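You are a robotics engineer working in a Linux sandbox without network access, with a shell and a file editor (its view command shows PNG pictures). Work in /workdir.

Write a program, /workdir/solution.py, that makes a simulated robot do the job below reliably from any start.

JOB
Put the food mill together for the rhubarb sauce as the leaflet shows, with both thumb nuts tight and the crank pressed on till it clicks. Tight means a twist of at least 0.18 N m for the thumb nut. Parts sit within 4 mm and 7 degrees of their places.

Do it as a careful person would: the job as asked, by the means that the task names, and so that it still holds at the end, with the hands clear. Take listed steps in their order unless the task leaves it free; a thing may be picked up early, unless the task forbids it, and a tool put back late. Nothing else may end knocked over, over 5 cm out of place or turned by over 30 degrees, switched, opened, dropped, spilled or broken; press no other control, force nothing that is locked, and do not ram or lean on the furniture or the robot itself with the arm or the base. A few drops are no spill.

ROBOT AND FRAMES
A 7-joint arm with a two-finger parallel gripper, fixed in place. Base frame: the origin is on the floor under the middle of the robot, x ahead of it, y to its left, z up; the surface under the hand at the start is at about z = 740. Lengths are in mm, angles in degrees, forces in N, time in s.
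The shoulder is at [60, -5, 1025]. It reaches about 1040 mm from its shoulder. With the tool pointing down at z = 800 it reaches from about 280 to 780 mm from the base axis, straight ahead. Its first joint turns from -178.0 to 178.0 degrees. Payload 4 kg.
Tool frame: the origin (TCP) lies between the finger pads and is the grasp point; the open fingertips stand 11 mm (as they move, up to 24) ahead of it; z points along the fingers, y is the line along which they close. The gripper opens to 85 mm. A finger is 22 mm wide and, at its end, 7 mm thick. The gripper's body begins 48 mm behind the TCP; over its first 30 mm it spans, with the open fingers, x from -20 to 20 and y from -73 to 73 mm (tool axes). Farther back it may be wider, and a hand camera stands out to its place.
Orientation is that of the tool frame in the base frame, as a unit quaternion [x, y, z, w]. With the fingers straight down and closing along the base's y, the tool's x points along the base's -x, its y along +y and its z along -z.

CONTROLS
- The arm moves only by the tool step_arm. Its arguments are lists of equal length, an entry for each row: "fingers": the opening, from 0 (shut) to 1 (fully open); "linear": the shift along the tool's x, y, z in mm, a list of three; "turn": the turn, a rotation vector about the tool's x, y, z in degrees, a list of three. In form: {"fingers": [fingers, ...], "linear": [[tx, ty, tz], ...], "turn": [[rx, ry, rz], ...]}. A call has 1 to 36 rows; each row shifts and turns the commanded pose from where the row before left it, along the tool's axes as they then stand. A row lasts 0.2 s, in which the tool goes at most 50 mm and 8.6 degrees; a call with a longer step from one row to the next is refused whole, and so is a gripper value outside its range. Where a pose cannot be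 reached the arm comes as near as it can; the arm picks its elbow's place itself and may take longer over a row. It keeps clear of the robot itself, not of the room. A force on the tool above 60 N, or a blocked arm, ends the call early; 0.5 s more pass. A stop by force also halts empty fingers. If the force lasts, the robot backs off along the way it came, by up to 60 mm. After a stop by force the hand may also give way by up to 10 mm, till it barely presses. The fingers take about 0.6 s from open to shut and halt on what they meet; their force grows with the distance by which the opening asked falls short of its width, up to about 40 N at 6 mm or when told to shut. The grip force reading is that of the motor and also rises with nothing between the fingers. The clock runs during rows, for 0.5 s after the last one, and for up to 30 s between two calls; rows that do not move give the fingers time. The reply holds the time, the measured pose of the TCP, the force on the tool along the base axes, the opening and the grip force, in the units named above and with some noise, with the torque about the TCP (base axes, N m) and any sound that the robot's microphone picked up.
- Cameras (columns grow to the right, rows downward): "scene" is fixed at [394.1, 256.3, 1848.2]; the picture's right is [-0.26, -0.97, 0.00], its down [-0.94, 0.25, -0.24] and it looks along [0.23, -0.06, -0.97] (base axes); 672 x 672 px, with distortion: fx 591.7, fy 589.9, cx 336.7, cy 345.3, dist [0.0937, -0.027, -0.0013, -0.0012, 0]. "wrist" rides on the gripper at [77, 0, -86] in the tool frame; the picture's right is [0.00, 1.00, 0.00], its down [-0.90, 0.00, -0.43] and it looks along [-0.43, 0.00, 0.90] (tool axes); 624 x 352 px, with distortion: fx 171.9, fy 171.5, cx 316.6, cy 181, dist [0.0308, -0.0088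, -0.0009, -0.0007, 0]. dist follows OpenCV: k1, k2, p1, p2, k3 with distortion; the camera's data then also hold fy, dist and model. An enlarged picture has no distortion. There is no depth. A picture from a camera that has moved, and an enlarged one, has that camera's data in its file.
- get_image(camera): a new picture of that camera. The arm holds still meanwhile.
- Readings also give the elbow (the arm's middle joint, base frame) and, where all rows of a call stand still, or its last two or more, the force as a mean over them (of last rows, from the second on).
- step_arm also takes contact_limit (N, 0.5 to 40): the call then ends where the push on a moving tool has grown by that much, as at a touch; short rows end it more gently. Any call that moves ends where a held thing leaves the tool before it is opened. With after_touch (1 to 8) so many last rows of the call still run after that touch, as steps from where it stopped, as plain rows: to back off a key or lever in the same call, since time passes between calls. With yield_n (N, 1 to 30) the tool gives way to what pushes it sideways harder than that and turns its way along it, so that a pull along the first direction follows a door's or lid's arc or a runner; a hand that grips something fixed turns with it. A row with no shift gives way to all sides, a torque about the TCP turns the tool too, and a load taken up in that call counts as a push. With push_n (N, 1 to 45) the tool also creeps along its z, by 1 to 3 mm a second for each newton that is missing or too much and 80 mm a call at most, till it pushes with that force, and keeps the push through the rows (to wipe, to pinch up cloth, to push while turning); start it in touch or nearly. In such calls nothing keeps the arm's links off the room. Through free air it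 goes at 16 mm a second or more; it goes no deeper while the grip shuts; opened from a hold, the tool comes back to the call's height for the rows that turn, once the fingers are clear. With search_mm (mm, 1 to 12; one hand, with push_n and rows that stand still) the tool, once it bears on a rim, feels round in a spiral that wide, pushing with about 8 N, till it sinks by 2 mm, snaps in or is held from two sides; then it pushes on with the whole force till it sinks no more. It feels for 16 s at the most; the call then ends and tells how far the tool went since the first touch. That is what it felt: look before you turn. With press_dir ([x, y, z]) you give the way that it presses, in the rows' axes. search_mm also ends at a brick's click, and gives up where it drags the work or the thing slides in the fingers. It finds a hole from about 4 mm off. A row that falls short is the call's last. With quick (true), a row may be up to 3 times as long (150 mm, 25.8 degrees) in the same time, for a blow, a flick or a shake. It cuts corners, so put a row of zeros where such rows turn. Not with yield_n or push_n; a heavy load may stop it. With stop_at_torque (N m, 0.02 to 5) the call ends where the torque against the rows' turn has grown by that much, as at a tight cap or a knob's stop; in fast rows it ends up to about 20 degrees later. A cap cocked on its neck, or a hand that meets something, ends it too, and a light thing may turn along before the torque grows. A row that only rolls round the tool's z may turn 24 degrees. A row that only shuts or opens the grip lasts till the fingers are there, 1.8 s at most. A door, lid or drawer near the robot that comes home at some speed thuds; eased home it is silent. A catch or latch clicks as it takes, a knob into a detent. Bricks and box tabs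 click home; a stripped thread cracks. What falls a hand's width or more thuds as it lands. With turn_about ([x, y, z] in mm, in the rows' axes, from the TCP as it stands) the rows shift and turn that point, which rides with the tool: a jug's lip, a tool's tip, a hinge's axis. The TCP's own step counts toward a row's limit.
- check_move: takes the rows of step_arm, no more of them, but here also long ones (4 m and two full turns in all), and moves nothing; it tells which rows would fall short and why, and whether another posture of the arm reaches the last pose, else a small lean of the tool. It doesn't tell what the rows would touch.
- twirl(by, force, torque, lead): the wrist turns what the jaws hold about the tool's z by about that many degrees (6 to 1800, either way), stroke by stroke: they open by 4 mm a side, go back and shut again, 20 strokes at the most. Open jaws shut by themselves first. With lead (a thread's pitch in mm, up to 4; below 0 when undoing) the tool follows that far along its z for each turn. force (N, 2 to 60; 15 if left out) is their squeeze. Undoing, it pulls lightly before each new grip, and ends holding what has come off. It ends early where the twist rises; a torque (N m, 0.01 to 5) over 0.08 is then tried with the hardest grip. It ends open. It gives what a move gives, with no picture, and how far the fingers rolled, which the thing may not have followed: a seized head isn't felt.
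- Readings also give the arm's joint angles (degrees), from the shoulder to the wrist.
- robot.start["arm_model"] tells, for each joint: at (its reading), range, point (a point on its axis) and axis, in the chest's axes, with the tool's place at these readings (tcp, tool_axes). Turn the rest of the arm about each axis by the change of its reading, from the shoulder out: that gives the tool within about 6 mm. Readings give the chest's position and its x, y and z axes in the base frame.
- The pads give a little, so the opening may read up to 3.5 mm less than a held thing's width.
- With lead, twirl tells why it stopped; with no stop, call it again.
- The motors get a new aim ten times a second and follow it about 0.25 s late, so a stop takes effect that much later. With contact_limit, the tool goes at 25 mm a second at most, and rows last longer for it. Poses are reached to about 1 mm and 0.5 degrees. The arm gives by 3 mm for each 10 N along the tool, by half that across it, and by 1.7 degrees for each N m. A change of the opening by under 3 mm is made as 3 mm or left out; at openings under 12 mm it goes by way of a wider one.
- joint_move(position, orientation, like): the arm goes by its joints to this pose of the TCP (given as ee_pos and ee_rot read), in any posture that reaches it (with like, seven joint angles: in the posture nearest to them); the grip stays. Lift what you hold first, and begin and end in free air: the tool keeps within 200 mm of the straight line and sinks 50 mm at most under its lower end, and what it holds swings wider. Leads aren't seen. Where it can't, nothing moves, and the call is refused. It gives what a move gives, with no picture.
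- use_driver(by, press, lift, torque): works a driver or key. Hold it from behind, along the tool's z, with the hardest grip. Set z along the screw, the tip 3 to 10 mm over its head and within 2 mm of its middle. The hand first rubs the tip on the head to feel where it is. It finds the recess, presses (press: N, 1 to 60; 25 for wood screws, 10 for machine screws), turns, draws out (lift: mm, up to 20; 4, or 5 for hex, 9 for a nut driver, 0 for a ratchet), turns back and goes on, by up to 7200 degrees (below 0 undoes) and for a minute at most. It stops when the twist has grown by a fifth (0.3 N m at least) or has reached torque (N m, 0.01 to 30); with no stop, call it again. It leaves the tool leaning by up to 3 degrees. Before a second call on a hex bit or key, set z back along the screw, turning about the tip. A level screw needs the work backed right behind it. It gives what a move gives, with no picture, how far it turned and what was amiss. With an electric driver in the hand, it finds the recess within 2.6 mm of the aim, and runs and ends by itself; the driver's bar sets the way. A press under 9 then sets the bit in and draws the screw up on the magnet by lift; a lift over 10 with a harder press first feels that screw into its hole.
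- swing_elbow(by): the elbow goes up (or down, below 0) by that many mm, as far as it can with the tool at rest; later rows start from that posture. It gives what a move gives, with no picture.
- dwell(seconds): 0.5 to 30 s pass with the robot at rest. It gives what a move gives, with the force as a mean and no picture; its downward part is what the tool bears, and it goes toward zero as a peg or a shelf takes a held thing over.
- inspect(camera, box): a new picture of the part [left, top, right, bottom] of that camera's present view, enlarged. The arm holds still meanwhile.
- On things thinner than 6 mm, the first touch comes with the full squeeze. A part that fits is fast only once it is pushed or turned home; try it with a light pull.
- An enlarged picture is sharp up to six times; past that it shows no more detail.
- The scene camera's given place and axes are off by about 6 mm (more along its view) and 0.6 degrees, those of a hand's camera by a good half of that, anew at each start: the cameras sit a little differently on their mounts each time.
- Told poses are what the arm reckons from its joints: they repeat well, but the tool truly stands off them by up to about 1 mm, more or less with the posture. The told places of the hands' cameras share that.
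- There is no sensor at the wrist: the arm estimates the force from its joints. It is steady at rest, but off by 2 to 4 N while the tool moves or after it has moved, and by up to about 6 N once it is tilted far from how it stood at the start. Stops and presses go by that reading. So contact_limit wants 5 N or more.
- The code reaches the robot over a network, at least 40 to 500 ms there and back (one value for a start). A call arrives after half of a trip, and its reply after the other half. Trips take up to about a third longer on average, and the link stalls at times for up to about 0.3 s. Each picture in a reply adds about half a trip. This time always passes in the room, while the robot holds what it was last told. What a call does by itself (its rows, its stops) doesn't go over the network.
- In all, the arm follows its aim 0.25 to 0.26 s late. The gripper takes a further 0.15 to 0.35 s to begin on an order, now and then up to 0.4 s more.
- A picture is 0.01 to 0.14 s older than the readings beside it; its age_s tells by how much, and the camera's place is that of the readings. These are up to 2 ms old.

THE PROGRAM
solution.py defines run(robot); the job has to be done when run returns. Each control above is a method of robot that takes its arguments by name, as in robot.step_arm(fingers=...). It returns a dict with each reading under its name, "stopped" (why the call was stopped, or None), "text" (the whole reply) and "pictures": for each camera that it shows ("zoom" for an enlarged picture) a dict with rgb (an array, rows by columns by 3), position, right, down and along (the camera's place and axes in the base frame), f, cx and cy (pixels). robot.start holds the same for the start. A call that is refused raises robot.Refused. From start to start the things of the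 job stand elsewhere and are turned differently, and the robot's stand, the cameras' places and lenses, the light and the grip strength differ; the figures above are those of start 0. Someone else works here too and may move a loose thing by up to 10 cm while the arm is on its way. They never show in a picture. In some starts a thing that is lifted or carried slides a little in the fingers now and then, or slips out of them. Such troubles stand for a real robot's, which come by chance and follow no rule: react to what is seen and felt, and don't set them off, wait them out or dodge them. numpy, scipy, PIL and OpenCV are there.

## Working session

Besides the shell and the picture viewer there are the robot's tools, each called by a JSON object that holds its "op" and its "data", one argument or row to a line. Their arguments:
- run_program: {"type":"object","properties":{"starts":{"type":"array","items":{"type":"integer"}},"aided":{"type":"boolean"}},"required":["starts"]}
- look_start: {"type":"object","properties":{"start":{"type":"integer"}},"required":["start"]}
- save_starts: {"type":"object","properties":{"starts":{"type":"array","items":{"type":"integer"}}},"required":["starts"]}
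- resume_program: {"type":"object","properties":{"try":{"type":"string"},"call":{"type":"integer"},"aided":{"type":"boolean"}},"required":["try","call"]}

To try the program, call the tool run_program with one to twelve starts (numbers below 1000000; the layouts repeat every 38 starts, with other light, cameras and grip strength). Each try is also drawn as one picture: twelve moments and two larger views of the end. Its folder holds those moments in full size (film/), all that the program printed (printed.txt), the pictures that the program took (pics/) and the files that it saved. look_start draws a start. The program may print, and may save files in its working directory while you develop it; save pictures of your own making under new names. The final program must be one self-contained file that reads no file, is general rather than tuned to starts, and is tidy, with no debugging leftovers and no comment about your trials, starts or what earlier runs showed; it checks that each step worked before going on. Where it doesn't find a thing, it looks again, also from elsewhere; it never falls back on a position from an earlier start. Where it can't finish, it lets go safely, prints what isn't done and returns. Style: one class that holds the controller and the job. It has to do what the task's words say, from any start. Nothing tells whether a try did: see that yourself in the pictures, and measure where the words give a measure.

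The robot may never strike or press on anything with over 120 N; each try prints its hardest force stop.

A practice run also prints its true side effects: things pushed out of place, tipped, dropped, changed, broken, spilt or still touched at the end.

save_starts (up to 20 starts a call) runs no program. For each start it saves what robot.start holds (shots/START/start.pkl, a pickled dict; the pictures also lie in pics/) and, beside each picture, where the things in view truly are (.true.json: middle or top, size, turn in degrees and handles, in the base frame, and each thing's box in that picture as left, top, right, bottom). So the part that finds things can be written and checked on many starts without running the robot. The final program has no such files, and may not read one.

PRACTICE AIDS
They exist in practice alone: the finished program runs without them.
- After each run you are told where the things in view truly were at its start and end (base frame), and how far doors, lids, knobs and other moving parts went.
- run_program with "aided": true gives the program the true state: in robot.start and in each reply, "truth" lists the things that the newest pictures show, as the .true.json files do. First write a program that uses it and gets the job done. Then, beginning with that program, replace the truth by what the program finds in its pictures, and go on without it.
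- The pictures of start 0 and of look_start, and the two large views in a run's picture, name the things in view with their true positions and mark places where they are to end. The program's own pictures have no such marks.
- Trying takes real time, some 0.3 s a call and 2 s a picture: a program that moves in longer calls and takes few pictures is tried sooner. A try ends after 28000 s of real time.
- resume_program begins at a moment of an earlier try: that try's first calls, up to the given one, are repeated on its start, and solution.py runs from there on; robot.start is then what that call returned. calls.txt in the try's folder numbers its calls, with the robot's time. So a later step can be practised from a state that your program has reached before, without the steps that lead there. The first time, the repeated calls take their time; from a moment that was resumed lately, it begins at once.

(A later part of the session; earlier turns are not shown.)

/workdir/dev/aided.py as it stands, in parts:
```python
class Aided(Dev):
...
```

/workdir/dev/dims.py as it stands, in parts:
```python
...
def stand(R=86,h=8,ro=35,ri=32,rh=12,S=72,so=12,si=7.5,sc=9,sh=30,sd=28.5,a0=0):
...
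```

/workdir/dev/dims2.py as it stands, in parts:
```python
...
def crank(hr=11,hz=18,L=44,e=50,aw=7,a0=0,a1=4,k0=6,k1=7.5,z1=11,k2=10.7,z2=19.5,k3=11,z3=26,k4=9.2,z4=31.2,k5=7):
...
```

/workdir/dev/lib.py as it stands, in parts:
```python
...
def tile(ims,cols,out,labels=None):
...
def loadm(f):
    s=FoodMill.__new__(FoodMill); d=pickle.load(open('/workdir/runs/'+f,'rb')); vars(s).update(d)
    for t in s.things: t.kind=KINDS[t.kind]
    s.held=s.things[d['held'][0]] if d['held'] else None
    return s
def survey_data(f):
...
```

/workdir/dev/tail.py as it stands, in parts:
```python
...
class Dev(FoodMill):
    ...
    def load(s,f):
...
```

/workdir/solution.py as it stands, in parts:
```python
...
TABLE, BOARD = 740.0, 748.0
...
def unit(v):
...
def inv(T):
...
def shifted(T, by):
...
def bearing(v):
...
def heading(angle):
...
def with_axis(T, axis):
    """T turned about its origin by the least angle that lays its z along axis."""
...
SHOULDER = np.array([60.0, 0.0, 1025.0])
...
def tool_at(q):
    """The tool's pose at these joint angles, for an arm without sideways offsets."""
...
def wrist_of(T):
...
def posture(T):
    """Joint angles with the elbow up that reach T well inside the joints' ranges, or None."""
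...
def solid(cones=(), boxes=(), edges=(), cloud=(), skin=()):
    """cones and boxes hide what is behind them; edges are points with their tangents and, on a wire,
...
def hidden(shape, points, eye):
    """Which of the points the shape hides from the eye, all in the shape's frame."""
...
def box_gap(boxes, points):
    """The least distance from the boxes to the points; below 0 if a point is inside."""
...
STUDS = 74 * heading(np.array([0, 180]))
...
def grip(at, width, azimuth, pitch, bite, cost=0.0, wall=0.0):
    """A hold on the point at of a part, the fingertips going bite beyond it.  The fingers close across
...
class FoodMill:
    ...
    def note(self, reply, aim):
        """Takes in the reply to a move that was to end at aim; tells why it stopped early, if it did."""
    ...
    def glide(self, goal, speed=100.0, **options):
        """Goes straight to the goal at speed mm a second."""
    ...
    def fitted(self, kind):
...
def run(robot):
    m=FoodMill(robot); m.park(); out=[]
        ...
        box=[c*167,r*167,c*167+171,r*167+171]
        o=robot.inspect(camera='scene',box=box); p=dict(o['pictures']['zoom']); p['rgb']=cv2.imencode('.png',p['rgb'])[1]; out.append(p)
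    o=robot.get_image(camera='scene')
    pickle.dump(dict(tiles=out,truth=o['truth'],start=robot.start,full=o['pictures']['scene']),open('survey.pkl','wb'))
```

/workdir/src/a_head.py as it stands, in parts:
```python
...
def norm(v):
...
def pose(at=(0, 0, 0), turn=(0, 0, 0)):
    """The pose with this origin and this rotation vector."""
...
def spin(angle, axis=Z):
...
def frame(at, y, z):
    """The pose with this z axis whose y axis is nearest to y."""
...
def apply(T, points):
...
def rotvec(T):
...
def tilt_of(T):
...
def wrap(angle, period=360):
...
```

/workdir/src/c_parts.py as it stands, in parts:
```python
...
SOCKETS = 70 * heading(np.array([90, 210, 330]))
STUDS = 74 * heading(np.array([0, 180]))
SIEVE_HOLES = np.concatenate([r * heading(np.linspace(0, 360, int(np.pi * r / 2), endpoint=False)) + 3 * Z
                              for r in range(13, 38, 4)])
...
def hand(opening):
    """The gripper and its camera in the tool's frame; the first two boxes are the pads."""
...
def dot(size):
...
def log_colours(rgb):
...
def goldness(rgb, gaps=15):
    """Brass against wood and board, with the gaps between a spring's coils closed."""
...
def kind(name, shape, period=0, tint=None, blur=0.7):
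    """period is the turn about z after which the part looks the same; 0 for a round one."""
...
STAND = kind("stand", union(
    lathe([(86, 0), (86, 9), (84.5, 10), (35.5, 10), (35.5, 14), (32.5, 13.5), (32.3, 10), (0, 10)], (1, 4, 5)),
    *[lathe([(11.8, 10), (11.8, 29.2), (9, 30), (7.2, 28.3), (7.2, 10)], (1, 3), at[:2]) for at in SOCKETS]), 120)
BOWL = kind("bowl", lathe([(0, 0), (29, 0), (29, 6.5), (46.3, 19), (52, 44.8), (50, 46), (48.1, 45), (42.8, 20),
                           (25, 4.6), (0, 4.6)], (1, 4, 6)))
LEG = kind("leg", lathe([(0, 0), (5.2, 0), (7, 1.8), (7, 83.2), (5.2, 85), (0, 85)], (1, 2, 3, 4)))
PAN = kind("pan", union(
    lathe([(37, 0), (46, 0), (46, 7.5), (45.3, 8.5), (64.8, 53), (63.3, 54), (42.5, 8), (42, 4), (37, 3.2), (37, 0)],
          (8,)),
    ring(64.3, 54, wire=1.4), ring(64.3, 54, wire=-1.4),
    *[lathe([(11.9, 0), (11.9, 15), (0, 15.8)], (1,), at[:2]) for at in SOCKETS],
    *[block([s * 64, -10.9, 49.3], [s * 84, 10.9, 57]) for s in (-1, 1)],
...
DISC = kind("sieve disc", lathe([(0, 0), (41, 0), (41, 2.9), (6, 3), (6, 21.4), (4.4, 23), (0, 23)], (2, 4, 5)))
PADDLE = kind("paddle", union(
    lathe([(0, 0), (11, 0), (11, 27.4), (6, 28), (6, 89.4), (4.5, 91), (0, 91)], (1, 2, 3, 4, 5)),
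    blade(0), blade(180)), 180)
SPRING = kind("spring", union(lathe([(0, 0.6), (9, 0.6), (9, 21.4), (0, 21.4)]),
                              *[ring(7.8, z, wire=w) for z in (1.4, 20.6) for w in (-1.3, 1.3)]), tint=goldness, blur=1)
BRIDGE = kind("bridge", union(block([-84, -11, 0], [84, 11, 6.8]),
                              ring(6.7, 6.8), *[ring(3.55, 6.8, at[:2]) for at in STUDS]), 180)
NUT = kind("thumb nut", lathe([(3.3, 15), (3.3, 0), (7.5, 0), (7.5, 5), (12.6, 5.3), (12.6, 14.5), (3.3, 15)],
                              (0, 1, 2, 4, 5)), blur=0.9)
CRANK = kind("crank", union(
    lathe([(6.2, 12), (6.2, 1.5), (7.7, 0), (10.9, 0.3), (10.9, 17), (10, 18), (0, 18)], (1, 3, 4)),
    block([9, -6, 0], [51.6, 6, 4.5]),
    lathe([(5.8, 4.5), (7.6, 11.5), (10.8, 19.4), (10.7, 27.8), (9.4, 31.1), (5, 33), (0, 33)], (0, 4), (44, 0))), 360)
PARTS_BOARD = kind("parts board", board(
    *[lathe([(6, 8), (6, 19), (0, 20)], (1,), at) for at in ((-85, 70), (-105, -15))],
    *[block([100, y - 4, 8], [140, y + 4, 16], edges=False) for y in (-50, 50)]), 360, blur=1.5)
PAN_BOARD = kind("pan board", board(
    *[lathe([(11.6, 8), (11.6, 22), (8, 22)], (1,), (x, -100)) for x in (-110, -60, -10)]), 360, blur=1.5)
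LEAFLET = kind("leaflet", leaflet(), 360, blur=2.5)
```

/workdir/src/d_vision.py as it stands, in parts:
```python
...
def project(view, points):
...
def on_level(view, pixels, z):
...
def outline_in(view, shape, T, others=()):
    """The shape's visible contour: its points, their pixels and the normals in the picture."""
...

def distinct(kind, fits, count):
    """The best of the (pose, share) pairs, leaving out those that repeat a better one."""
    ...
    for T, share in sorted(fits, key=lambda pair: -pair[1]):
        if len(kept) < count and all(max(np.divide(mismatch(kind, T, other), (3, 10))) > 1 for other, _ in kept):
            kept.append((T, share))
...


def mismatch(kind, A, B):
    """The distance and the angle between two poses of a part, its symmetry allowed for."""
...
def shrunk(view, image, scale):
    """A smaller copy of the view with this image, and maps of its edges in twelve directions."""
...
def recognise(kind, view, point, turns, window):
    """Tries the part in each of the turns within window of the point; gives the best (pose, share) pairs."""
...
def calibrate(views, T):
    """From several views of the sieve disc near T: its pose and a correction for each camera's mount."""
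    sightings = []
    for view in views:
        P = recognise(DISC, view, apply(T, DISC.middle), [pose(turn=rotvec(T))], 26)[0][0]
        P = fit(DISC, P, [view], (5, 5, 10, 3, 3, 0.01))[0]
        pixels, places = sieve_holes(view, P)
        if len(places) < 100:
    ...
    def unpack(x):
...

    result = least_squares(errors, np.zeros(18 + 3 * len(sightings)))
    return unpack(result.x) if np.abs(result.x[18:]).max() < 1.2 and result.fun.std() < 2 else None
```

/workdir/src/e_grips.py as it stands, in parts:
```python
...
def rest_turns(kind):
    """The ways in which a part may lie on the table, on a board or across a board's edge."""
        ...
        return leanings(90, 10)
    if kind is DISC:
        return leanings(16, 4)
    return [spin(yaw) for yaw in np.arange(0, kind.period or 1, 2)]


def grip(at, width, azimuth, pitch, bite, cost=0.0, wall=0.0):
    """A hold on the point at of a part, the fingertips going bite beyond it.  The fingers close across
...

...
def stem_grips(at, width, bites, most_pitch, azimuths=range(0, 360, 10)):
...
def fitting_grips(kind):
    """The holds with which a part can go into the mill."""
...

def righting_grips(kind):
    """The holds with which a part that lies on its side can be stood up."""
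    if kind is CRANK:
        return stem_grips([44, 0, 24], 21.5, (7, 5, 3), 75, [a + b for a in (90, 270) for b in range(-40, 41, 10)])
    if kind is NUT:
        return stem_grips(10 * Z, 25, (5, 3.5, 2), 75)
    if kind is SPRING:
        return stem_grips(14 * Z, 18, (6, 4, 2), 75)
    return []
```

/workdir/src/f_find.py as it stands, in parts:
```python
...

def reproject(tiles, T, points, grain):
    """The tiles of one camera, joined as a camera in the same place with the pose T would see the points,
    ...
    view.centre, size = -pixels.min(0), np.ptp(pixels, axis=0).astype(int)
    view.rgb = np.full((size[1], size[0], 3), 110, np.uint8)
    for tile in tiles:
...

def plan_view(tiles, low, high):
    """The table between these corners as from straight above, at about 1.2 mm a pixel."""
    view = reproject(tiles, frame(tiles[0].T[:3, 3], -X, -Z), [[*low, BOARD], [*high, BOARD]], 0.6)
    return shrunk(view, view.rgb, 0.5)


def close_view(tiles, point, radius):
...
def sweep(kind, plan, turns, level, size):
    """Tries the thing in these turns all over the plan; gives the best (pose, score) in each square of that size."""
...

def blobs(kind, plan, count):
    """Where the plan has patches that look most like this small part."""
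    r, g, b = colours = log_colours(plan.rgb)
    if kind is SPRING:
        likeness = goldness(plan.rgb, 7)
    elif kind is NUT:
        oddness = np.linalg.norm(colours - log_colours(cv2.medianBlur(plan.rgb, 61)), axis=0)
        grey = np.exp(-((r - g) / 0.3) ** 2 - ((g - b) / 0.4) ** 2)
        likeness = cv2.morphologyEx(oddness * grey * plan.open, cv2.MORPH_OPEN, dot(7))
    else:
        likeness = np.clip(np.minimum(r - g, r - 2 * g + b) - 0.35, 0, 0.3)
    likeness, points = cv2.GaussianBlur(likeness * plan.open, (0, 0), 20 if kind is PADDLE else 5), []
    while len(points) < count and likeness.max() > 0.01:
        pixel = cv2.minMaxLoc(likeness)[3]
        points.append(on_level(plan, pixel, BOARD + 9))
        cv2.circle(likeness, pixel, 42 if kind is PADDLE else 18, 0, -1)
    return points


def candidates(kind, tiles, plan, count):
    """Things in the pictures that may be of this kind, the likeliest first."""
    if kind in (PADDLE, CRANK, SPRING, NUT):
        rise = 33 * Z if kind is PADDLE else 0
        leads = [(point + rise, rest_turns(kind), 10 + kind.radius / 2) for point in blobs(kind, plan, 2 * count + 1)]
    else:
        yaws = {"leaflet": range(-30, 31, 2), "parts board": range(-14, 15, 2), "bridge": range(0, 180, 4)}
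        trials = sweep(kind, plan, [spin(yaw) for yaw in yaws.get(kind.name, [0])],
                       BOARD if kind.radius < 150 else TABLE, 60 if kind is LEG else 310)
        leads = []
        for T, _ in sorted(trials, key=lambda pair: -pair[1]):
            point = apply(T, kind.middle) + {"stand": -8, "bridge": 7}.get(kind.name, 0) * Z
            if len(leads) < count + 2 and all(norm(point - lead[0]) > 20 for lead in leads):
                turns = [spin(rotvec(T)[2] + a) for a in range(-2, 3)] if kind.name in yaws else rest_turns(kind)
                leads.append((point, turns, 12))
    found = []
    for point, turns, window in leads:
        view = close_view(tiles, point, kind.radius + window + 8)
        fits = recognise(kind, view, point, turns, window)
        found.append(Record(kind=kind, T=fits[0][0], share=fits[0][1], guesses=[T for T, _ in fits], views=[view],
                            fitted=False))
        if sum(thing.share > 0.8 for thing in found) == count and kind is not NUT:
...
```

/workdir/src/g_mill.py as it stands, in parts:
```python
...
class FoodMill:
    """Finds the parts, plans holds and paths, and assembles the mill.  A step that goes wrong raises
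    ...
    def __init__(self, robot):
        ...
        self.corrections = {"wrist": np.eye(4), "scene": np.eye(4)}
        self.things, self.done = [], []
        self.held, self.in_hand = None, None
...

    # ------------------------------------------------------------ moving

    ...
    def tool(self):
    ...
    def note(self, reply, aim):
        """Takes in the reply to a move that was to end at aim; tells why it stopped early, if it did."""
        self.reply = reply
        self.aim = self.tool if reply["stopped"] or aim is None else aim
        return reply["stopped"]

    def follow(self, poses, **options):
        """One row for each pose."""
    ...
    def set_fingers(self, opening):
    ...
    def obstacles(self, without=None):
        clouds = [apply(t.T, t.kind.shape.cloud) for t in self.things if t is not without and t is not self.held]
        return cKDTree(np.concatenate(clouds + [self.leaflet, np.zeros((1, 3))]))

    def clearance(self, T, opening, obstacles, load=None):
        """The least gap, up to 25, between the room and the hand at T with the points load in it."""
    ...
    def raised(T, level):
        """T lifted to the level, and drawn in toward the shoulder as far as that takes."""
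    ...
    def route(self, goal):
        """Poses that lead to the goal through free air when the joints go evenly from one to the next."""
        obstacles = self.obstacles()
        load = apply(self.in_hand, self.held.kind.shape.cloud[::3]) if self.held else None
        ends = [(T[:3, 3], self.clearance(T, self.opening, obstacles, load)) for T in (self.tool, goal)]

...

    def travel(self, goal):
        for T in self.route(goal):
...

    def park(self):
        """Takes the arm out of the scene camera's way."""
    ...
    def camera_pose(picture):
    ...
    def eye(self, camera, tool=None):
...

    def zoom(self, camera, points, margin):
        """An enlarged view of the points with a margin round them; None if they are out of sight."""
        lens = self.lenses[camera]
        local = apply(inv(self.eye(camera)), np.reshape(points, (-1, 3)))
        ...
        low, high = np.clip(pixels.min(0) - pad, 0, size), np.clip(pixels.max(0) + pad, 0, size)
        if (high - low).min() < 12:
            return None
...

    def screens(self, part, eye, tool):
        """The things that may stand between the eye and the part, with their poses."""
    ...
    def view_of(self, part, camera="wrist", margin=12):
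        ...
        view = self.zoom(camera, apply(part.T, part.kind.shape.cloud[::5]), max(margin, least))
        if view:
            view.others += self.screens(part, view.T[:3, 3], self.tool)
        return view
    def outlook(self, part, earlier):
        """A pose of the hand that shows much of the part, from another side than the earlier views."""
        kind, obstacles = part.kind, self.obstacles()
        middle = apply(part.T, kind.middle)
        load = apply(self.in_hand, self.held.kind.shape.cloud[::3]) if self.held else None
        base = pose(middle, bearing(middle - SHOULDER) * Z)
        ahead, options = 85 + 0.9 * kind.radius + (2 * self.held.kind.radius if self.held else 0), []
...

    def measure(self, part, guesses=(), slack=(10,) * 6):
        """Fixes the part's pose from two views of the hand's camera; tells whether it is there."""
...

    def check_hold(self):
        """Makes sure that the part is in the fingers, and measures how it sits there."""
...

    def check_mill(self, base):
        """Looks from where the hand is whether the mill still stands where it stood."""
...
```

View /workdir/t.png

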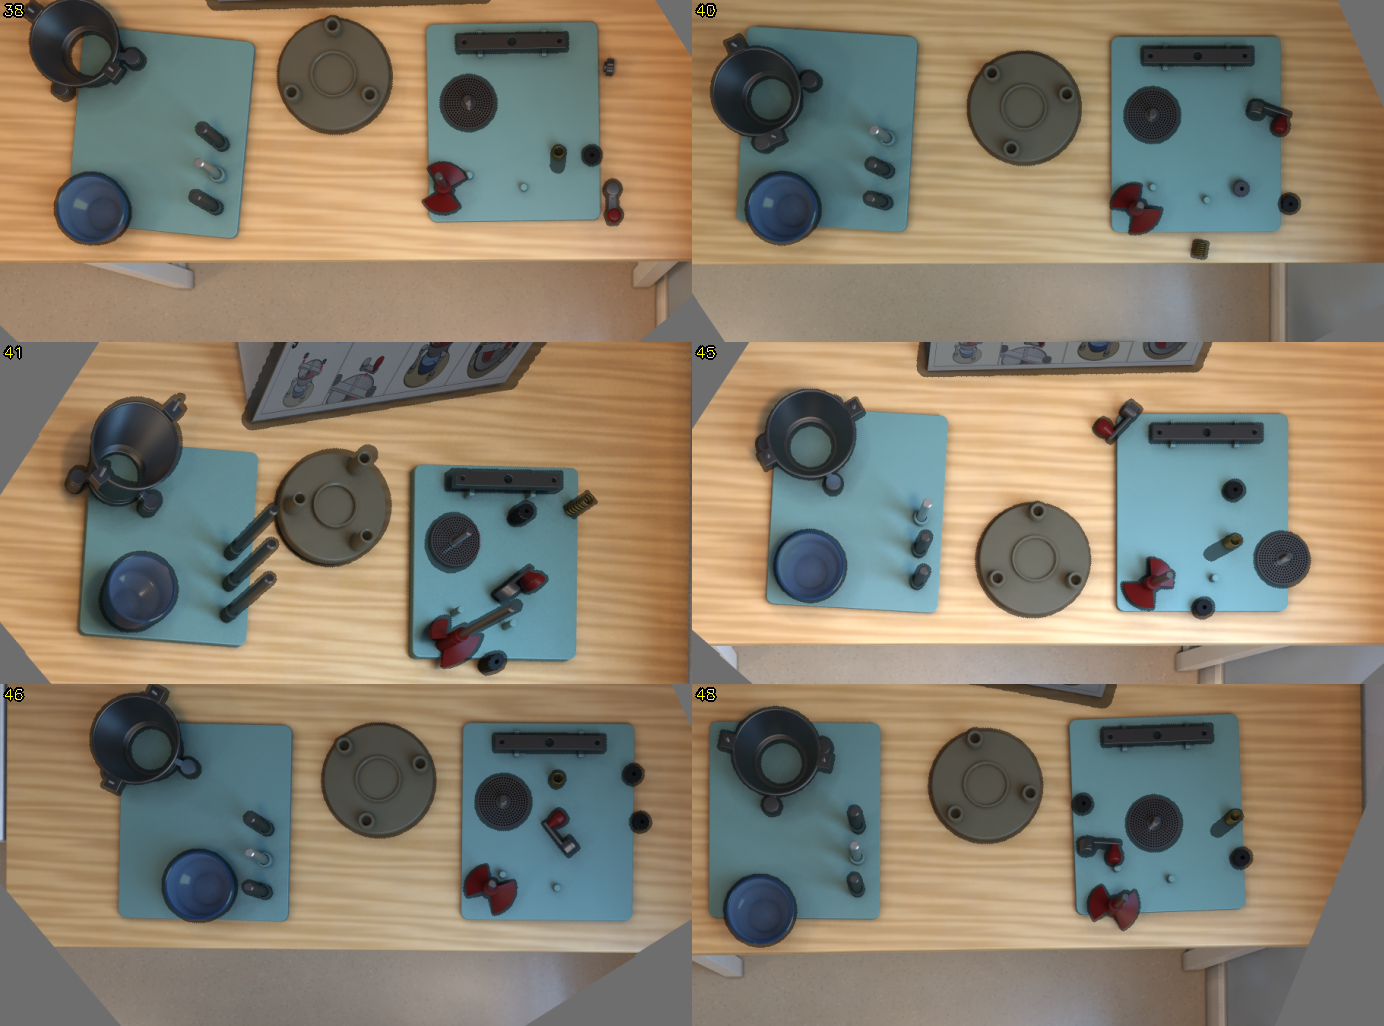

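```bash
cd /workdir && python - <<'E'
s=open('src/f_find.py').read()
s=s[:s.index('def blobs(')]
s=s.replace('''def plan_view(tiles, low, high):
    """The table between these corners as from straight above, at about 1.2 mm a pixel."""
    view = reproject(tiles, frame(tiles[0].T[:3, 3], -X, -Z), [[*low, BOARD], [*high, BOARD]], 0.6)
    return shrunk(view, view.rgb, 0.5)
''','''def plan_view(tiles):
    """The work area as from straight above, at 1.2 mm a pixel; open marks what is not yet accounted for."""
    view = reproject(tiles, frame(tiles[0].T[:3, 3], -X, -Z), WORK_AREA, 0.6)
    plan = shrunk(view, view.rgb, 0.5)
    unseen = cv2.erode(np.uint8(plan.rgb.max(2) == 0), dot(5))
    plan.open = 1 - cv2.dilate(unseen, dot(17))
    return plan
''').replace("np.full((size[1], size[0], 3), 110, np.uint8)","np.zeros((size[1], size[0], 3), np.uint8)")
s=s.replace("def reproject(","WORK_AREA = np.array([[240, -480, BOARD], [1080, 750, BOARD]])\n\n\ndef reproject(")
s+='''def blobs(kind, plan, count):
    """Where the plan has patches that look most like this small part, and how much so, up to 1."""
    r, g, b = colours = log_colours(plan.rgb)
    if kind is SPRING:
        likeness = goldness(plan.rgb, 7)
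    elif kind is NUT:
        ground = log_colours(cv2.medianBlur(plan.rgb, 61))
        duller = np.clip(ground.std(0) - colours.std(0), 0, 0.1) * 10
        likeness = cv2.morphologyEx(duller * np.clip((ground - colours).mean(0) + 0.3, 0.2, 1), cv2.MORPH_CLOSE, dot(5))
        likeness = cv2.morphologyEx(cv2.morphologyEx(likeness * plan.open, cv2.MORPH_OPEN, dot(7)),
                                    cv2.MORPH_TOPHAT, dot(35))
    else:
        likeness = np.clip(np.minimum(r - g, r - 2 * g + b) - 0.35, 0, 0.3) / 0.3
    likeness, found = cv2.GaussianBlur(likeness * plan.open, (0, 0), 20 if kind is PADDLE else 5), []
    while len(found) < count and likeness.max() > 0.03:
        _, value, _, pixel = cv2.minMaxLoc(likeness)
        found.append((on_level(plan, pixel, BOARD + 9), value))
        cv2.circle(likeness, pixel, int(kind.radius * 0.7) + 8, 0, -1)
    return found


def leads(kind, plan, count, boards):
    """Where to look closer for things of this kind: (middle, turns to try, leeway, merit) each."""
    if kind.name in ("paddle", "crank", "spring", "thumb nut"):
        for point, likeness in blobs(kind, plan, 2 * count + 1):
            yield point + (kind is PADDLE) * 33 * Z, rest_turns(kind), 6 + kind.radius / 2, min(likeness, 0.4)
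        return
    for pan_board in boards if kind is LEG else ():
        for holder in HOLDERS:
            yield apply(pan_board.T, holder + LEG.middle), [pose()], 4, 0.1
    yaws = {"leaflet": range(-30, 31, 2), "parts board": range(-14, 15, 2), "bridge": range(0, 180, 4)}.get(kind.name)
    level = TABLE if kind.radius > 150 or kind is STAND else BOARD + 7 * (kind is BRIDGE)
    searches = [sweep(kind, plan, [spin(yaw) for yaw in yaws or [0]], level, 50 if kind is LEG else 310)]
    if kind is LEG:
        searches.append(sweep(kind, plan, [spin(yaw) @ spin(90, Y) for yaw in range(0, 180, 6)], BOARD + 3, 310))
    for trials in searches:
        for T, _ in distinct(kind, trials, count + 2, (25, 360)):
            turns = [spin(a) @ pose(turn=rotvec(T)) for a in range(-3, 4)]
            yield apply(T, kind.middle), turns if yaws or kind is LEG else rest_turns(kind), 10, 0


def candidates(kind, tiles, plan, count, boards):
    """Things in the pictures that may be of this kind."""
    found = []
    for point, turns, window, merit in leads(kind, plan, count, boards):
        view = close_view(tiles, point, kind.radius + window + 8)
        fits = recognise(kind, view, point, turns, window)
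        T, share = fits[0]
        if share > 0.4 and all(mismatch(kind, T, other.T)[0] > 12 + kind.radius / 3 for other in found):
            found.append(Record(kind=kind, T=T, merit=share + merit, sure=share > 0.68, views=[view], fitted=False,
                                guesses=[T for T, _ in fits]))
        if sum(thing.sure for thing in found) >= count and kind is not NUT:
            break
    return found


def strike_out(plan, points, radius):
    for pixel in np.round(project(plan, points)).astype(int).tolist():
        cv2.circle(plan.open, pixel, radius, 0, -1)
'''
open('src/f_find.py','w').write(s)
s=open('src/d_vision.py').read()
s=s.replace("def distinct(kind, fits, count):","def distinct(kind, fits, count, apart=(3, 10)):").replace("other), (3, 10))) > 1","other), apart)) > 1")
open('src/d_vision.py','w').write(s)
s=open('src/c_parts.py').read()
s=s.replace("SIEVE_HOLES =","HOLDERS = np.array([[x, -100, 8] for x in (-110, -60, -10)])\nSIEVE_HOLES =").replace("(1,), (x, -100)) for x in (-110, -60, -10)]","(1,), at[:2]) for at in HOLDERS]")
open('src/c_parts.py','w').write(s)
E
cat > dev/findtest.py <<'E'
exec(open('/workdir/dev/lib.py').read())
for f in sys.argv[1:]:
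    tiles,truth=survey_data(f); t0=time.time(); off=0; boards=[]
    plan=plan_view(tiles); out=f.split('/')[1][4:]
    for k,n in ((LEAFLET,1),(PARTS_BOARD,2),(STAND,1),(PAN,1),(BOWL,1),(DISC,1),(BRIDGE,1),(PADDLE,1),(LEG,3),(CRANK,1),(SPRING,1),(NUT,2)):
        t1=time.time(); c=sorted(candidates(k,tiles,plan,n,boards),key=lambda t:-t.merit); tr=[t for t in truth if t['name'].endswith(k.name[-5:])]
        out+=f' |{k.name[-4:]}'+('!FEW' if len(c)<n else '')
        if k is STAND: off=apply(c[0].T,k.middle)-tr[0]['centre']
        if k is PARTS_BOARD: boards=[max(c[:2],key=lambda t:t.T[1,3])]
        for i,x in enumerate(c[:n+1]):
            d=[norm((apply(x.T,k.middle)-t['centre']-off)[:2]) for t in tr]
            ok=k.radius>150 or min(d)<20
            dt=abs(wrap(tilt_of(x.T),180))-abs(wrap(tr[np.argmin(d)]['tilt'],180)) if ok and k.radius<150 else 0
            out+=(' ' if i<n else ' /')+f'{x.merit*100:.0f}'+('!WRONG' if i<n and not ok else '')+(f'(t{dt:.0f})' if abs(dt)>20 and i<n else '')
            if i<n and k is not PARTS_BOARD: strike_out(plan,apply(x.T,k.shape.cloud),14 if k is LEAFLET else 4)
    print(out,round(time.time()-t0),off.round(),flush=True)
    cv2.imwrite(f'/tmp/plan_{out[5:7]}.png',(plan.rgb*(0.5+0.5*plan.open[...,None])).astype(np.uint8)[:,:,::-1])
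E
export OMP_NUM_THREADS=1 OPENBLAS_NUM_THREADS=1; (python dev/findtest.py runs/013_start{38,39,40,41,42,43}/survey.pkl & python dev/findtest.py runs/013_start{44,45,46,47,48,49}/survey.pkl; wait)
```

```text
start38 |flet 92 |oard 93 67 /41 |tand 87 |pan 84 |bowl 87 |disc 86 |idge 91 |ddle 132 |leg 85 83 80 |rank 112 |ring 95 | nut 127 121 /87 17 [18. -0.  2.]
start44 |flet 80 |oard 90 55 |tand 86 |pan 77 |bowl 71 |disc 69 |idge 83 |ddle 130 |leg 81 79 74 /62 |rank 119 |ring 74 | nut 129 129 /110 18 [6. 0. 6.]
start45 |flet 92 |oard 75 66 /44 |tand 84 |pan 81 |bowl 88 |disc 90 |idge 91 |ddle 123 |leg 96 89 84 |rank 121 |ring 77(t51) | nut 128 124 /75 15 [2. 6. 3.]
start39 |flet 94 |oard 80 69 |tand 87 |pan 82 |bowl 98 |disc 84 |idge 82 |ddle 127 |leg 104 104 102 |rank 118 |ring 94 | nut 123 111!WRONG 16 [-7. -9.  0.]
start40 |flet 93 |oard 87 66 |tand 88 |pan 83 |bowl 90 |disc 90 |idge 83 |ddle 133 |leg 90 87 83 |rank 122 |ring 102 | nut 128 111!WRONG /104 16 [10. 13. -1.]
start46 |flet 94 |oard 90 71 |tand 86 |pan 82 |bowl 89 |disc 72 |idge 87 |ddle 134 |leg 95 88 84 |rank 118 |ring 88 /82 | nut 129 118 /101 16 [ 6. -5.  1.]
start47 |flet 92 |oard 83 65 /41 |tand 87 |pan 81 |bowl 95 |disc 87 |idge 82 |ddle 127 |leg 99 98 89 |rank 115 |ring 94 | nut 122 121 /79 18 [ -6. -11.   0.]
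start41 |flet 92 |oard 74 58 |tand 62 |pan 79 |bowl 49 |disc 64!WRONG |idge 63!WRONG |ddle 128 |leg 87 86 83 |rank 120!WRONG |ring 101!WRONG | nut 126!WRONG 105!WRONG /97 23 [-12.   7.  -6.]
start48 |flet 87 |oard 86 64 |tand 86 |pan 81 |bowl 98 |disc 85 |idge 87 |ddle 127 |leg 93 90 82 |rank 118 |ring 86(t43) | nut 121 118 /81 18 [10. 25. -2.]
start42 |flet 94 |oard 88 67 /45 |tand 88 |pan 84 |bowl 87 |disc 87 |idge 91 |ddle 131 |leg 89 86 86 |rank 107 |ring 93 | nut 123 119 /80 16 [ -0. -11.  -2.]
start43 |flet 90 |oard 65 64 |tand 79 |pan 81 |bowl 93 |disc 72 |idge 86 |ddle 127 |leg 85 82 79 |rank 114 |ring 89(t76) | nut 128 116 /105 16 [13.  1. -1.]
start49 |flet 80 |oard 83 67 |tand 85 |pan 76 |bowl 90 |disc 71 |idge 85 |ddle 130 |leg 82 81 79 |rank 113 |ring 90(t27) | nut 130 129 /93 19 [15.  9.  1.]
```

```bash
cd /workdir && sed -i 's|^        if k is STAND: off|        if k is NUT: pickle.dump((plan,[(x.views[0].rgb,x.merit,apply(x.T,k.middle),tilt_of(x.T)) for x in c]),open(f"/tmp/nut_{out[5:7]}.pkl","wb"))\n&|' dev/findtest.py; export OMP_NUM_THREADS=1 OPENBLAS_NUM_THREADS=1; (python dev/findtest.py runs/013_start{39,40,41}/survey.pkl & python dev/findtest.py runs/013_start{43,44,46}/survey.pkl; wait) >/dev/null; python - <<'E'
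exec(open('dev/lib.py').read())
ims=[];lab=[]
for s in (39,40,41,43,44,46):
    for rgb,m,p,t in pickle.load(open(f'/tmp/nut_{s}.pkl','rb'))[1]: ims.append(cv2.resize(rgb,(190,190))); lab.append(f'{s} {m:.2f} {p[0]:.0f},{p[1]:.0f} t{t:.0f}')
tile(ims,7,'t.png',lab)
E
```

```text
(no output)
```

View /workdir/t.png

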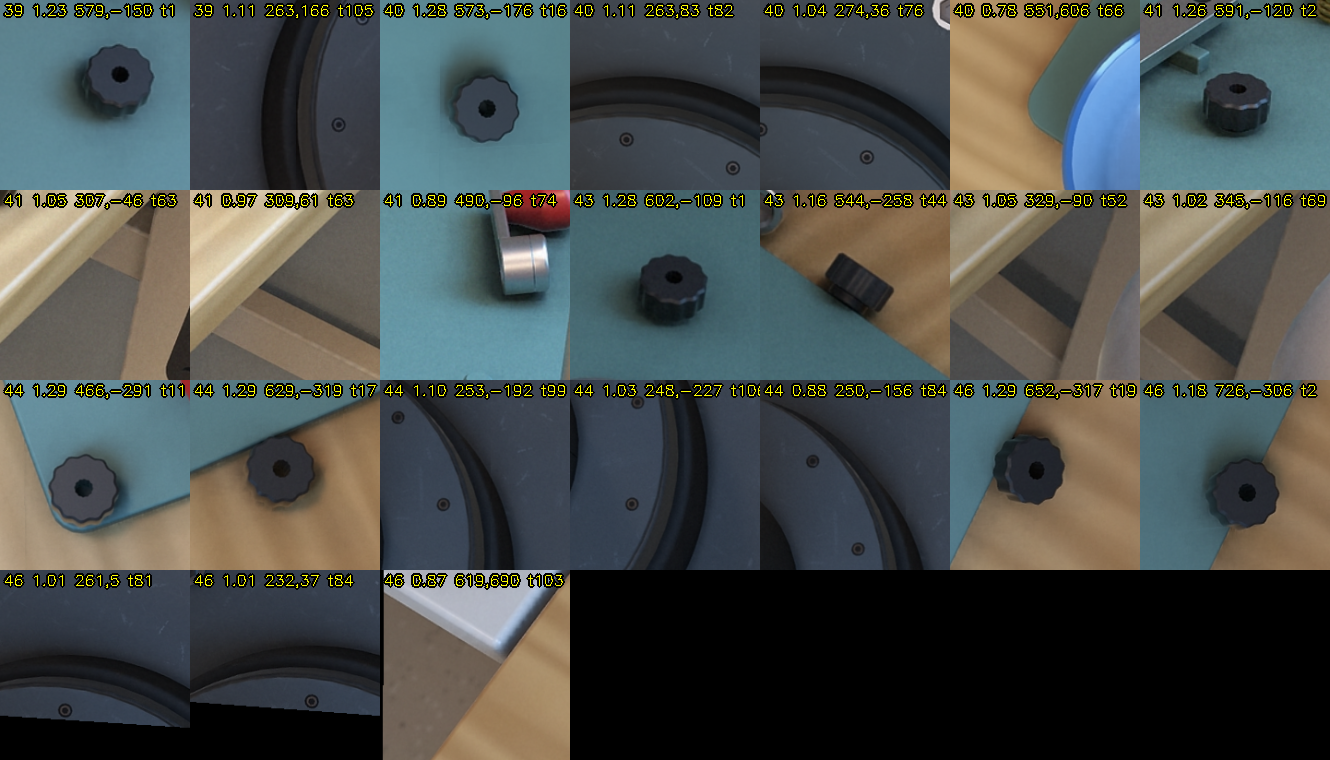

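```bash
cd /workdir && cat > dev/exp2.py <<'E'
def run(robot):
    m=Aided(robot,'006_start18/state_369.pkl'); m.robot=robot; m.note(m.robot.dwell(seconds=0.5),None)
    pan=m.fitted(PAN)[0]; nut=m.held
    def st(tag):
        tr=robot.inspect(camera='wrist',box=[200,100,420,300])['truth']
        print(tag,m.reply['ee_pos'],m.reply['contact_force'],m.reply.get('heard'),[(t['centre'],t['yaw'],t['tilt']) for t in tr if t['centre'][2]>880 and('nut' in t['name'] or 'bridge' in t['name'])])
    best=min((pan.T@pose(STUDS[0]+71*Z)@spin(a) for a in range(0,360,15)),key=lambda P:norm(rotvec(inv(P@nut.grip.G)@m.tool)))
    for off in (4,3,2,1):
        over=lambda h,a=0:with_axis(best,Z)@pose([off,0,h],-a*Z)@nut.grip.G
        m.glide(over(4),25); st(f'{off} above')
        m.glide(over(-1.2),5); st('on')
        m.glide(over(3),10); st('pull')
        m.glide(over(-1.2),5)
        m.glide(over(-1.4,90)); st('turned')
        m.glide(over(3,90),10); st('pull')
        if m.reply['contact_force'][2]<-2: m.glide(over(0,90),10); st('back'); break
E
cat src/*.py dev/tail.py dev/aided.py dev/exp2.py > solution.py
```

```text
(no output)
```

{"op": "resume_program", "data": {
  "try": "006_start18",
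  "call": 367,
  "aided": true
}}

```text
start 18: the program ran to its end; ended at 836 s after 36 calls; force stops 0; side effects: mill nut0 is still touched; picture: runs/014_start18/film.png
truly, at the start (base frame, mm): mill stand middle [512.0, 110.0, 755.0], turned -88.0 degrees; mill leg middle [400.0, 259.0, 790.0], turned 90.0 degrees; mill leg middle [450.0, 259.0, 790.0], turned 90.0 degrees; mill leg middle [500.0, 259.0, 790.0], turned 90.0 degrees; sauce bowl middle [368.0, 380.0, 771.0], turned -107.0 degrees; mill pan middle [578.0, 431.0, 784.0], turned -176.0 degrees; sieve disc middle [538.0, -58.0, 759.0], turned 5.0 degrees; mill paddle middle [370.0, -42.0, 793.0], turned -100.0 degrees; mill spring middle [428.0, -196.0, 759.0], turned -80.0 degrees; mill bridge middle [620.0, -170.0, 759.0], turned -90.0 degrees; thumb nut middle [359.0, -188.0, 756.0], turned -49.0 degrees; thumb nut middle [475.0, -320.0, 748.0], turned 76.0 degrees; mill crank middle [488.0, -262.0, 760.0], turned -137.0 degrees; mill parts board middle [500.0, -170.0, 750.0], turned -90.0 degrees
truly, at the end (base frame, mm): mill stand middle [512.0, 110.0, 755.0], turned -88.0 degrees; mill leg middle [476.0, 170.0, 795.0], turned -141.0 degrees; mill leg middle [479.0, 49.0, 795.0], turned -15.0 degrees; mill leg middle [582.0, 112.0, 795.0], turned 167.0 degrees; sauce bowl middle [513.0, 109.0, 775.0], turned 57.0 degrees; mill pan middle [508.0, 119.0, 863.0], turned 30.0 degrees; sieve disc middle [515.0, 112.0, 842.0], turned 126.0 degrees; mill paddle middle [514.0, 112.0, 879.0], turned -162.0 degrees; mill bridge middle [513.0, 112.0, 888.0], turned -150.0 degrees; thumb nut middle [575.0, 149.0, 907.0], turned -170.0 degrees; thumb nut middle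 [475.0, -320.0, 748.0], turned 76.0 degrees; mill crank middle [488.0, -262.0, 760.0], turned -137.0 degrees; food mill leaflet middle [826.0, 181.0, 873.0], turned -80.0 degrees; mill pan board middle [510.0, 359.0, 751.0], turned -90.0 degrees; mill parts board middle [500.0, -170.0, 750.0], turned -90.0 degrees
4 above [577.4, 149.8, 927.3] [1.0, 2.1, 1.1] None [([513.0, 109.0, 886.0], -147.0, 0), ([578.0, 150.0, 907.0], -80.0, 0)]
on [578.1, 150.0, 925.0] [-0.4, 1.8, 3.7] None [([513.0, 110.0, 886.0], -147.0, 0), ([578.0, 150.0, 904.0], -80.0, 0)]
pull [577.6, 149.6, 927.0] [0.6, 1.8, -0.1] None [([513.0, 109.0, 886.0], -147.0, 0), ([578.0, 150.0, 907.0], -80.0, 0)]
turned [578.3, 149.6, 924.7] [1.6, 0.0, 5.3] None [([514.0, 113.0, 887.0], -145.0, 1), ([578.0, 150.0, 904.0], -170.0, 0)]
pull [577.8, 150.0, 925.4] [0.4, 1.8, -1.6] None [([514.0, 110.0, 886.0], -148.0, 0), ([577.0, 151.0, 907.0], -170.0, 0)]
3 above [576.8, 149.6, 928.3] [1.9, 0.6, 0.2] None [([514.0, 110.0, 886.0], -148.0, 0), ([577.0, 150.0, 908.0], -80.0, 0)]
on [576.1, 149.2, 924.2] [1.3, 0.4, 2.8] None [([514.0, 110.0, 887.0], -148.0, 0), ([576.0, 149.0, 904.0], -80.0, 0)]
pull [577.3, 149.2, 927.4] [1.2, 1.4, 0.3] None [([513.0, 109.0, 886.0], -148.0, 0), ([578.0, 149.0, 907.0], -80.0, 0)]
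turned [577.0, 149.2, 924.4] [1.0, 0.8, 3.3] None [([515.0, 113.0, 887.0], -147.0, 1), ([576.0, 149.0, 904.0], -170.0, 0)]
pull [577.4, 149.3, 927.4] [0.4, 1.0, 0.7] None [([512.0, 110.0, 887.0], -148.0, 0), ([576.0, 150.0, 907.0], -170.0, 0)]
2 above [575.7, 148.2, 929.4] [1.9, 0.0, 0.9] None [([512.0, 110.0, 887.0], -148.0, 0), ([576.0, 149.0, 911.0], -80.0, 0)]
on [576.2, 148.1, 922.0] [1.8, 1.3, -3.1] None [([514.0, 110.0, 886.0], -148.0, 0), ([577.0, 149.0, 907.0], -80.0, 1)]
pull [575.6, 148.2, 927.6] [1.4, 1.5, -0.4] None [([512.0, 110.0, 887.0], -148.0, 0), ([576.0, 149.0, 910.0], -80.0, 0)]
turned [576.5, 148.4, 922.3] [0.4, -1.0, -2.0] None [([513.0, 112.0, 887.0], -150.0, 1), ([576.0, 149.0, 905.0], -170.0, 1)]
pull [575.7, 148.4, 926.9] [0.3, 0.5, -3.1] None [([513.0, 112.0, 889.0], -150.0, 2), ([575.0, 149.0, 909.0], -170.0, 2)]
back [576.3, 148.3, 925.1] [0.9, 1.1, -1.1] None [([513.0, 112.0, 888.0], -150.0, 2), ([575.0, 149.0, 907.0], -170.0, 2)]
```

```bash
cd /workdir && cat >> src/c_parts.py <<'E'

INVENTORY = [(PAN, 1), (BOWL, 1), (DISC, 1), (BRIDGE, 1), (PADDLE, 1), (LEG, 3), (CRANK, 1), (SPRING, 1), (NUT, 2)]


def step(kind, base, at, clear, entry, yaws=range(0, 360, 15)):
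    """A part goes to the point at of the part base.  From clear above that it is free of the mill;
    at entry above it the close fit begins."""
    return Record(kind=kind, base=base, at=at, clear=clear, entry=entry, yaws=yaws)


STEPS = [step(BOWL, STAND, 12 * Z, 12, 3),
         *[step(LEG, STAND, at + 12 * Z, 18, 18) for at in SOCKETS],
         step(PAN, STAND, 85 * Z, 12, 12, (0, 120, 240)),
         step(DISC, PAN, 4 * Z, 50, 6),
         step(PADDLE, DISC, 3 * Z, 48, 20, (0, 180)),
         step(SPRING, PADDLE, 28 * Z, 63, 63),
         step(BRIDGE, PAN, 57 * Z, 41, 41, (0, 180)),
         *[step(NUT, PAN, at + 71 * Z, 4, 1) for at in STUDS],
         step(CRANK, PADDLE, 80 * Z, 11, 11, (0, 180))]
THREAD_PITCH, THREAD_LENGTH = 1.0, 6.5
TIGHT = 0.27  # N m: half as much again as the job asks
E
python - <<'E'
s=open('src/g_mill.py').read()
def sub(a,b):
    global s
    assert s.count(a)==1,a
    s=s.replace(a,b)
def cut(a,b,new):
    global s
    i=s.index(a); j=s.index(b,i) if b else len(s)
    s=s[:i]+new+s[j:]
cut("        self.things, self.done","    # ------------------------------------------------------------ moving",'''        self.things, self.refuted = [], []
        self.held, self.in_hand = None, None
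        self.wall, self.clicked = -320.0, False

    # ------------------------------------------------------------ what stands where

    def fitted(self, kind):
        return [t for t in self.things if t.kind is kind and t.fitted]

    def loose(self, kind):
        return [t for t in self.things if t.kind is kind and not t.fitted and t is not self.held]

    def forget(self, *things):
        self.things = [t for t in self.things if all(t is not other for other in things)]

    @property
    def mill(self):
        """The part by which the whole mill is best seen."""
        return (self.fitted(PAN) or self.fitted(STAND))[0]

    def move_mill(self, D):
        for thing in self.things:
            if thing.fitted:
                thing.T = D @ thing.T

    def places(self, step):
        """The poses that the step's part may take; in a far mill the bridge must point somewhat at the robot."""
        base = self.fitted(step.base)[0].T
        if step.kind is not PAN and step.base is not STAND:
            base = pose(base[:3, 3], rotvec(self.mill.T))
        poses, span = [base @ pose(step.at, yaw * Z) for yaw in step.yaws], (base[:3, 3] - SHOULDER) * [1, 1, 0]
        return [T for T in poses if step.kind is not PAN or norm(span) < 665 or abs(T[:3, 0] @ unit(span)) > 0.3]

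''')
sub("        self.reply = reply\n","        self.reply = reply\n        self.clicked |= any(sound in str(reply.get(\"heard\")) for sound in (\"snap\", \"click\"))\n")
sub("clouds + [self.leaflet, np.zeros((1, 3))]))\n","""clouds + [np.zeros((1, 3))]))

    def load(self):
        return apply(self.in_hand, self.held.kind.shape.cloud[::3]) if self.held else None
""")
sub('''        obstacles = self.obstacles()
        load = apply(self.in_hand, self.held.kind.shape.cloud[::3]) if self.held else None
        ends''','''        obstacles, load = self.obstacles(), self.load()
        ends''')
cut("    def travel(","    def park(",'''    def swing(self, T, q):
        """Goes by the joints to the pose T in the posture q, in halves if the robot will not do it in one."""
        now = np.array(self.reply["joint angles"])
        try:
            stopped = self.note(self.robot.joint_move(
                position=T[:3, 3].tolist(), orientation=Rotation.from_matrix(T[:3, :3]).as_quat().tolist(),
                like=q.tolist()), T)
        except self.robot.Refused:
            if np.abs(q - now).max() < 25:
                stopped = self.glide(T, contact_limit=15)
            else:
                self.swing(tool_at((now + q) / 2), (now + q) / 2)
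                stopped = self.swing(T, q) if np.abs(now - self.reply["joint angles"]).max() > 8 else "the arm is stuck"
        if stopped or norm(T[:3, 3] - self.tool[:3, 3]) > 10:
            raise RuntimeError(stopped or "the hand did not get there")

    def travel(self, goal):
        for T in self.route(goal):
            self.swing(T, posture(T))
        self.note(self.robot.dwell(seconds=0.5), self.aim)

    def rise(self):
        """Takes the hand straight up till it and its load are in free air."""
        obstacles, load = self.obstacles(), self.load()
        poses = []
        for height in range(8, 130, 8):
            poses.append(self.raised(self.aim, self.aim[2, 3] + height) if height > 16 else shifted(self.aim, height * Z))
            if height > 30 and self.clearance(poses[-1], self.opening, obstacles, load) > 16:
                break
        if stopped := self.follow(poses):
            raise RuntimeError(stopped)

''')
cut("        if (high - low).min() < 12:","    def screens(",'''        if (high - low).min() < 8:
            raise RuntimeError(f"the {camera} camera cannot see there")
        return self.enlarge(camera, low, high)

    def tiles(self, camera):
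        """Enlarged views that together cover what the camera sees of the work area."""
        lens = self.lenses[camera]
        size = np.array(lens["rgb"].shape[1::-1])
        whole = Record(T=self.eye(camera), f=lens["f"], centre=np.array([lens["cx"], lens["cy"]]))
        for cell in itertools.product(range(4), repeat=2):
            low, high = (np.clip(np.add(cell, k) * size / 4 + 4 * k - 2, 0, size) for k in (0, 1))
            ground = on_level(whole, list(itertools.product(*zip(low, high))), BOARD)
            if (ground.max(0) > WORK_AREA[0] - 1).all() and (ground.min(0) < WORK_AREA[1] + 1).all():
                yield self.enlarge(camera, low, high)

    def find(self, kind, count, tiles, plan):
        """The likeliest things of this kind in the pictures; a place that has misled before counts for less."""
        def merit(thing):
            return thing.merit - 0.2 * sum(t.kind is kind and mismatch(kind, t.T, thing.T)[0] < 15 for t in self.refuted)

        return sorted(candidates(kind, tiles, plan, count, self.loose(PAN_BOARD)), key=merit, reverse=True)[:count]

    def find_setting(self, tiles, plan):
        """Finds the leaflet, the two boards, the wall beside them, and the stand."""
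        for leaflet in self.find(LEAFLET, 1, tiles, plan):
            self.forget(*self.loose(LEAFLET))
            self.things.append(leaflet)
            strike_out(plan, apply(leaflet.T, LEAFLET.shape.cloud), 14)
        boards = sorted(self.find(PARTS_BOARD, 2, tiles, plan), key=lambda t: t.T[1, 3])
        if len(boards) == 2 and boards[1].T[1, 3] - boards[0].T[1, 3] > 400:
            self.forget(*self.loose(PARTS_BOARD), *self.loose(PAN_BOARD))
            for thing, kind in zip(boards, (PARTS_BOARD, PAN_BOARD)):
                level = pose([*thing.T[:2, 3], TABLE], rotvec(thing.T) * Z)
                thing.kind, thing.T = kind, fit(kind, level, thing.views, (5, 5, 0.01, 0.001, 0.001, 2))[0]
            self.things += boards
            self.wall = boards[0].T[1, 3] - 300
        for seen in self.find(STAND, 1, tiles, plan):
            if not self.fitted(STAND):
                seen.fitted = True
                self.things.append(seen)
            old = self.fitted(STAND)[0].T
            new = pose([*seen.T[:2, 3], old[2, 3]], rotvec(old)) @ spin(wrap(rotvec(inv(old) @ seen.T)[2], 120))
            if seen.sure and max(mismatch(STAND, new, old)) > 4:
                self.move_mill(new @ inv(old))

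    def survey(self, camera="scene", only=None):
        """Looks over the table for all the things that are not yet in the mill, or for one kind only."""
        if camera == "scene":
            self.park()
        tiles = list(self.tiles(camera))
        plan = plan_view(tiles)
        if only is None:
            self.find_setting(tiles, plan)
        ground = on_level(plan, np.argwhere(plan.open[::5, ::5])[:, ::-1] * 5, BOARD)
        covered = hidden(hand(round(self.opening)), *(apply(inv(self.tool), p) for p in (ground, plan.T[:3, 3])))
        for parts_board in self.loose(PARTS_BOARD):
            covered |= (np.abs(ground - parts_board.T[:3, 3] - TABLE_MIDDLE) > TABLE_REACH).any(1)
        strike_out(plan, ground[covered], 4)
        for thing in self.things:
            if thing.fitted or thing.kind is LEAFLET or only and thing.kind is not only and thing.kind.radius < 150:
                strike_out(plan, apply(thing.T, thing.kind.shape.cloud), 14 if thing.kind is LEAFLET else 5)
        for kind, count in INVENTORY:
            old = self.loose(kind)
            count += len(old) - sum(t.kind is kind for t in self.things)
            if count and (only or kind) is kind:
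                found = self.find(kind, count, tiles, plan)
                found += [t for t in old if all(mismatch(kind, t.T, new.T)[0] > 35 for new in found)]
                self.forget(*old)
                for thing in found[:count]:
                    self.things.append(thing)
                    strike_out(plan, apply(thing.T, kind.shape.cloud), 4)

    def spot(self, kind):
        """A loose part of this kind; if none is known it is sought with the scene camera, then with the hand's."""
        if not self.loose(kind):
            self.survey()
        for x, y in ((430, 420), (600, 330), (600, -20), (430, -20)):
            if not self.loose(kind):
                self.travel(pose([x, y, 1060], -12 * Y) @ spin(180, Y))
                self.survey("wrist", kind)
        if not self.loose(kind):
            raise RuntimeError(f"the {kind.name} is nowhere to be seen")
        return self.loose(kind)[0]

''')
sub('''    def zoom(self, camera, points, margin):
        """An enlarged view of the points with a margin round them; None if they are out of sight."""
''','''    def enlarge(self, camera, low, high):
        picture = self.robot.inspect(camera=camera, box=[int(v) for v in (*low, *high)])["pictures"]["zoom"]
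        return Record(rgb=picture["rgb"], T=self.camera_pose(picture) @ self.corrections[camera], f=picture["f"],
                      centre=np.array([picture["cx"], picture["cy"]]), camera=camera, fields={},
                      doubt=0.25 if camera == "wrist" else 1.5, others=[(hand(round(self.opening)), self.tool)])

    def zoom(self, camera, points, margin):
        """An enlarged view of the points with a margin round them."""
''')
sub('''        if view:
            view.others +=''','''        view.others +=''')
sub('''        kind, obstacles = part.kind, self.obstacles()
        middle = apply(part.T, kind.middle)
        load = apply(self.in_hand, self.held.kind.shape.cloud[::3]) if self.held else None
''','''        kind, obstacles, load = part.kind, self.obstacles(), self.load()
        middle = apply(part.T, kind.middle)
''')
cut("    def measure(",None,'''    def measure(self, part, slack=(10,) * 6, search=False):
        """The part's pose from two views of the hand's camera, or None if it is not there.  With search,
        every way in which it may lie is tried."""
        kind, views = part.kind, []
        for _ in range(2):
            self.travel(self.outlook(part, views))
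            views.append(self.view_of(part))
        part.views = views

        def best_of(guesses):
            return max((fit(kind, T, views, slack, reaches) for T in guesses
                        for reaches in ((6, 5, 4, 3, 2, 1.2, 0.8), (2, 1.5, 1, 0.8))), key=lambda pair: pair[1])

        T, share = best_of([part.T])
        if search and (share < 0.75 or kind.radius < 20):
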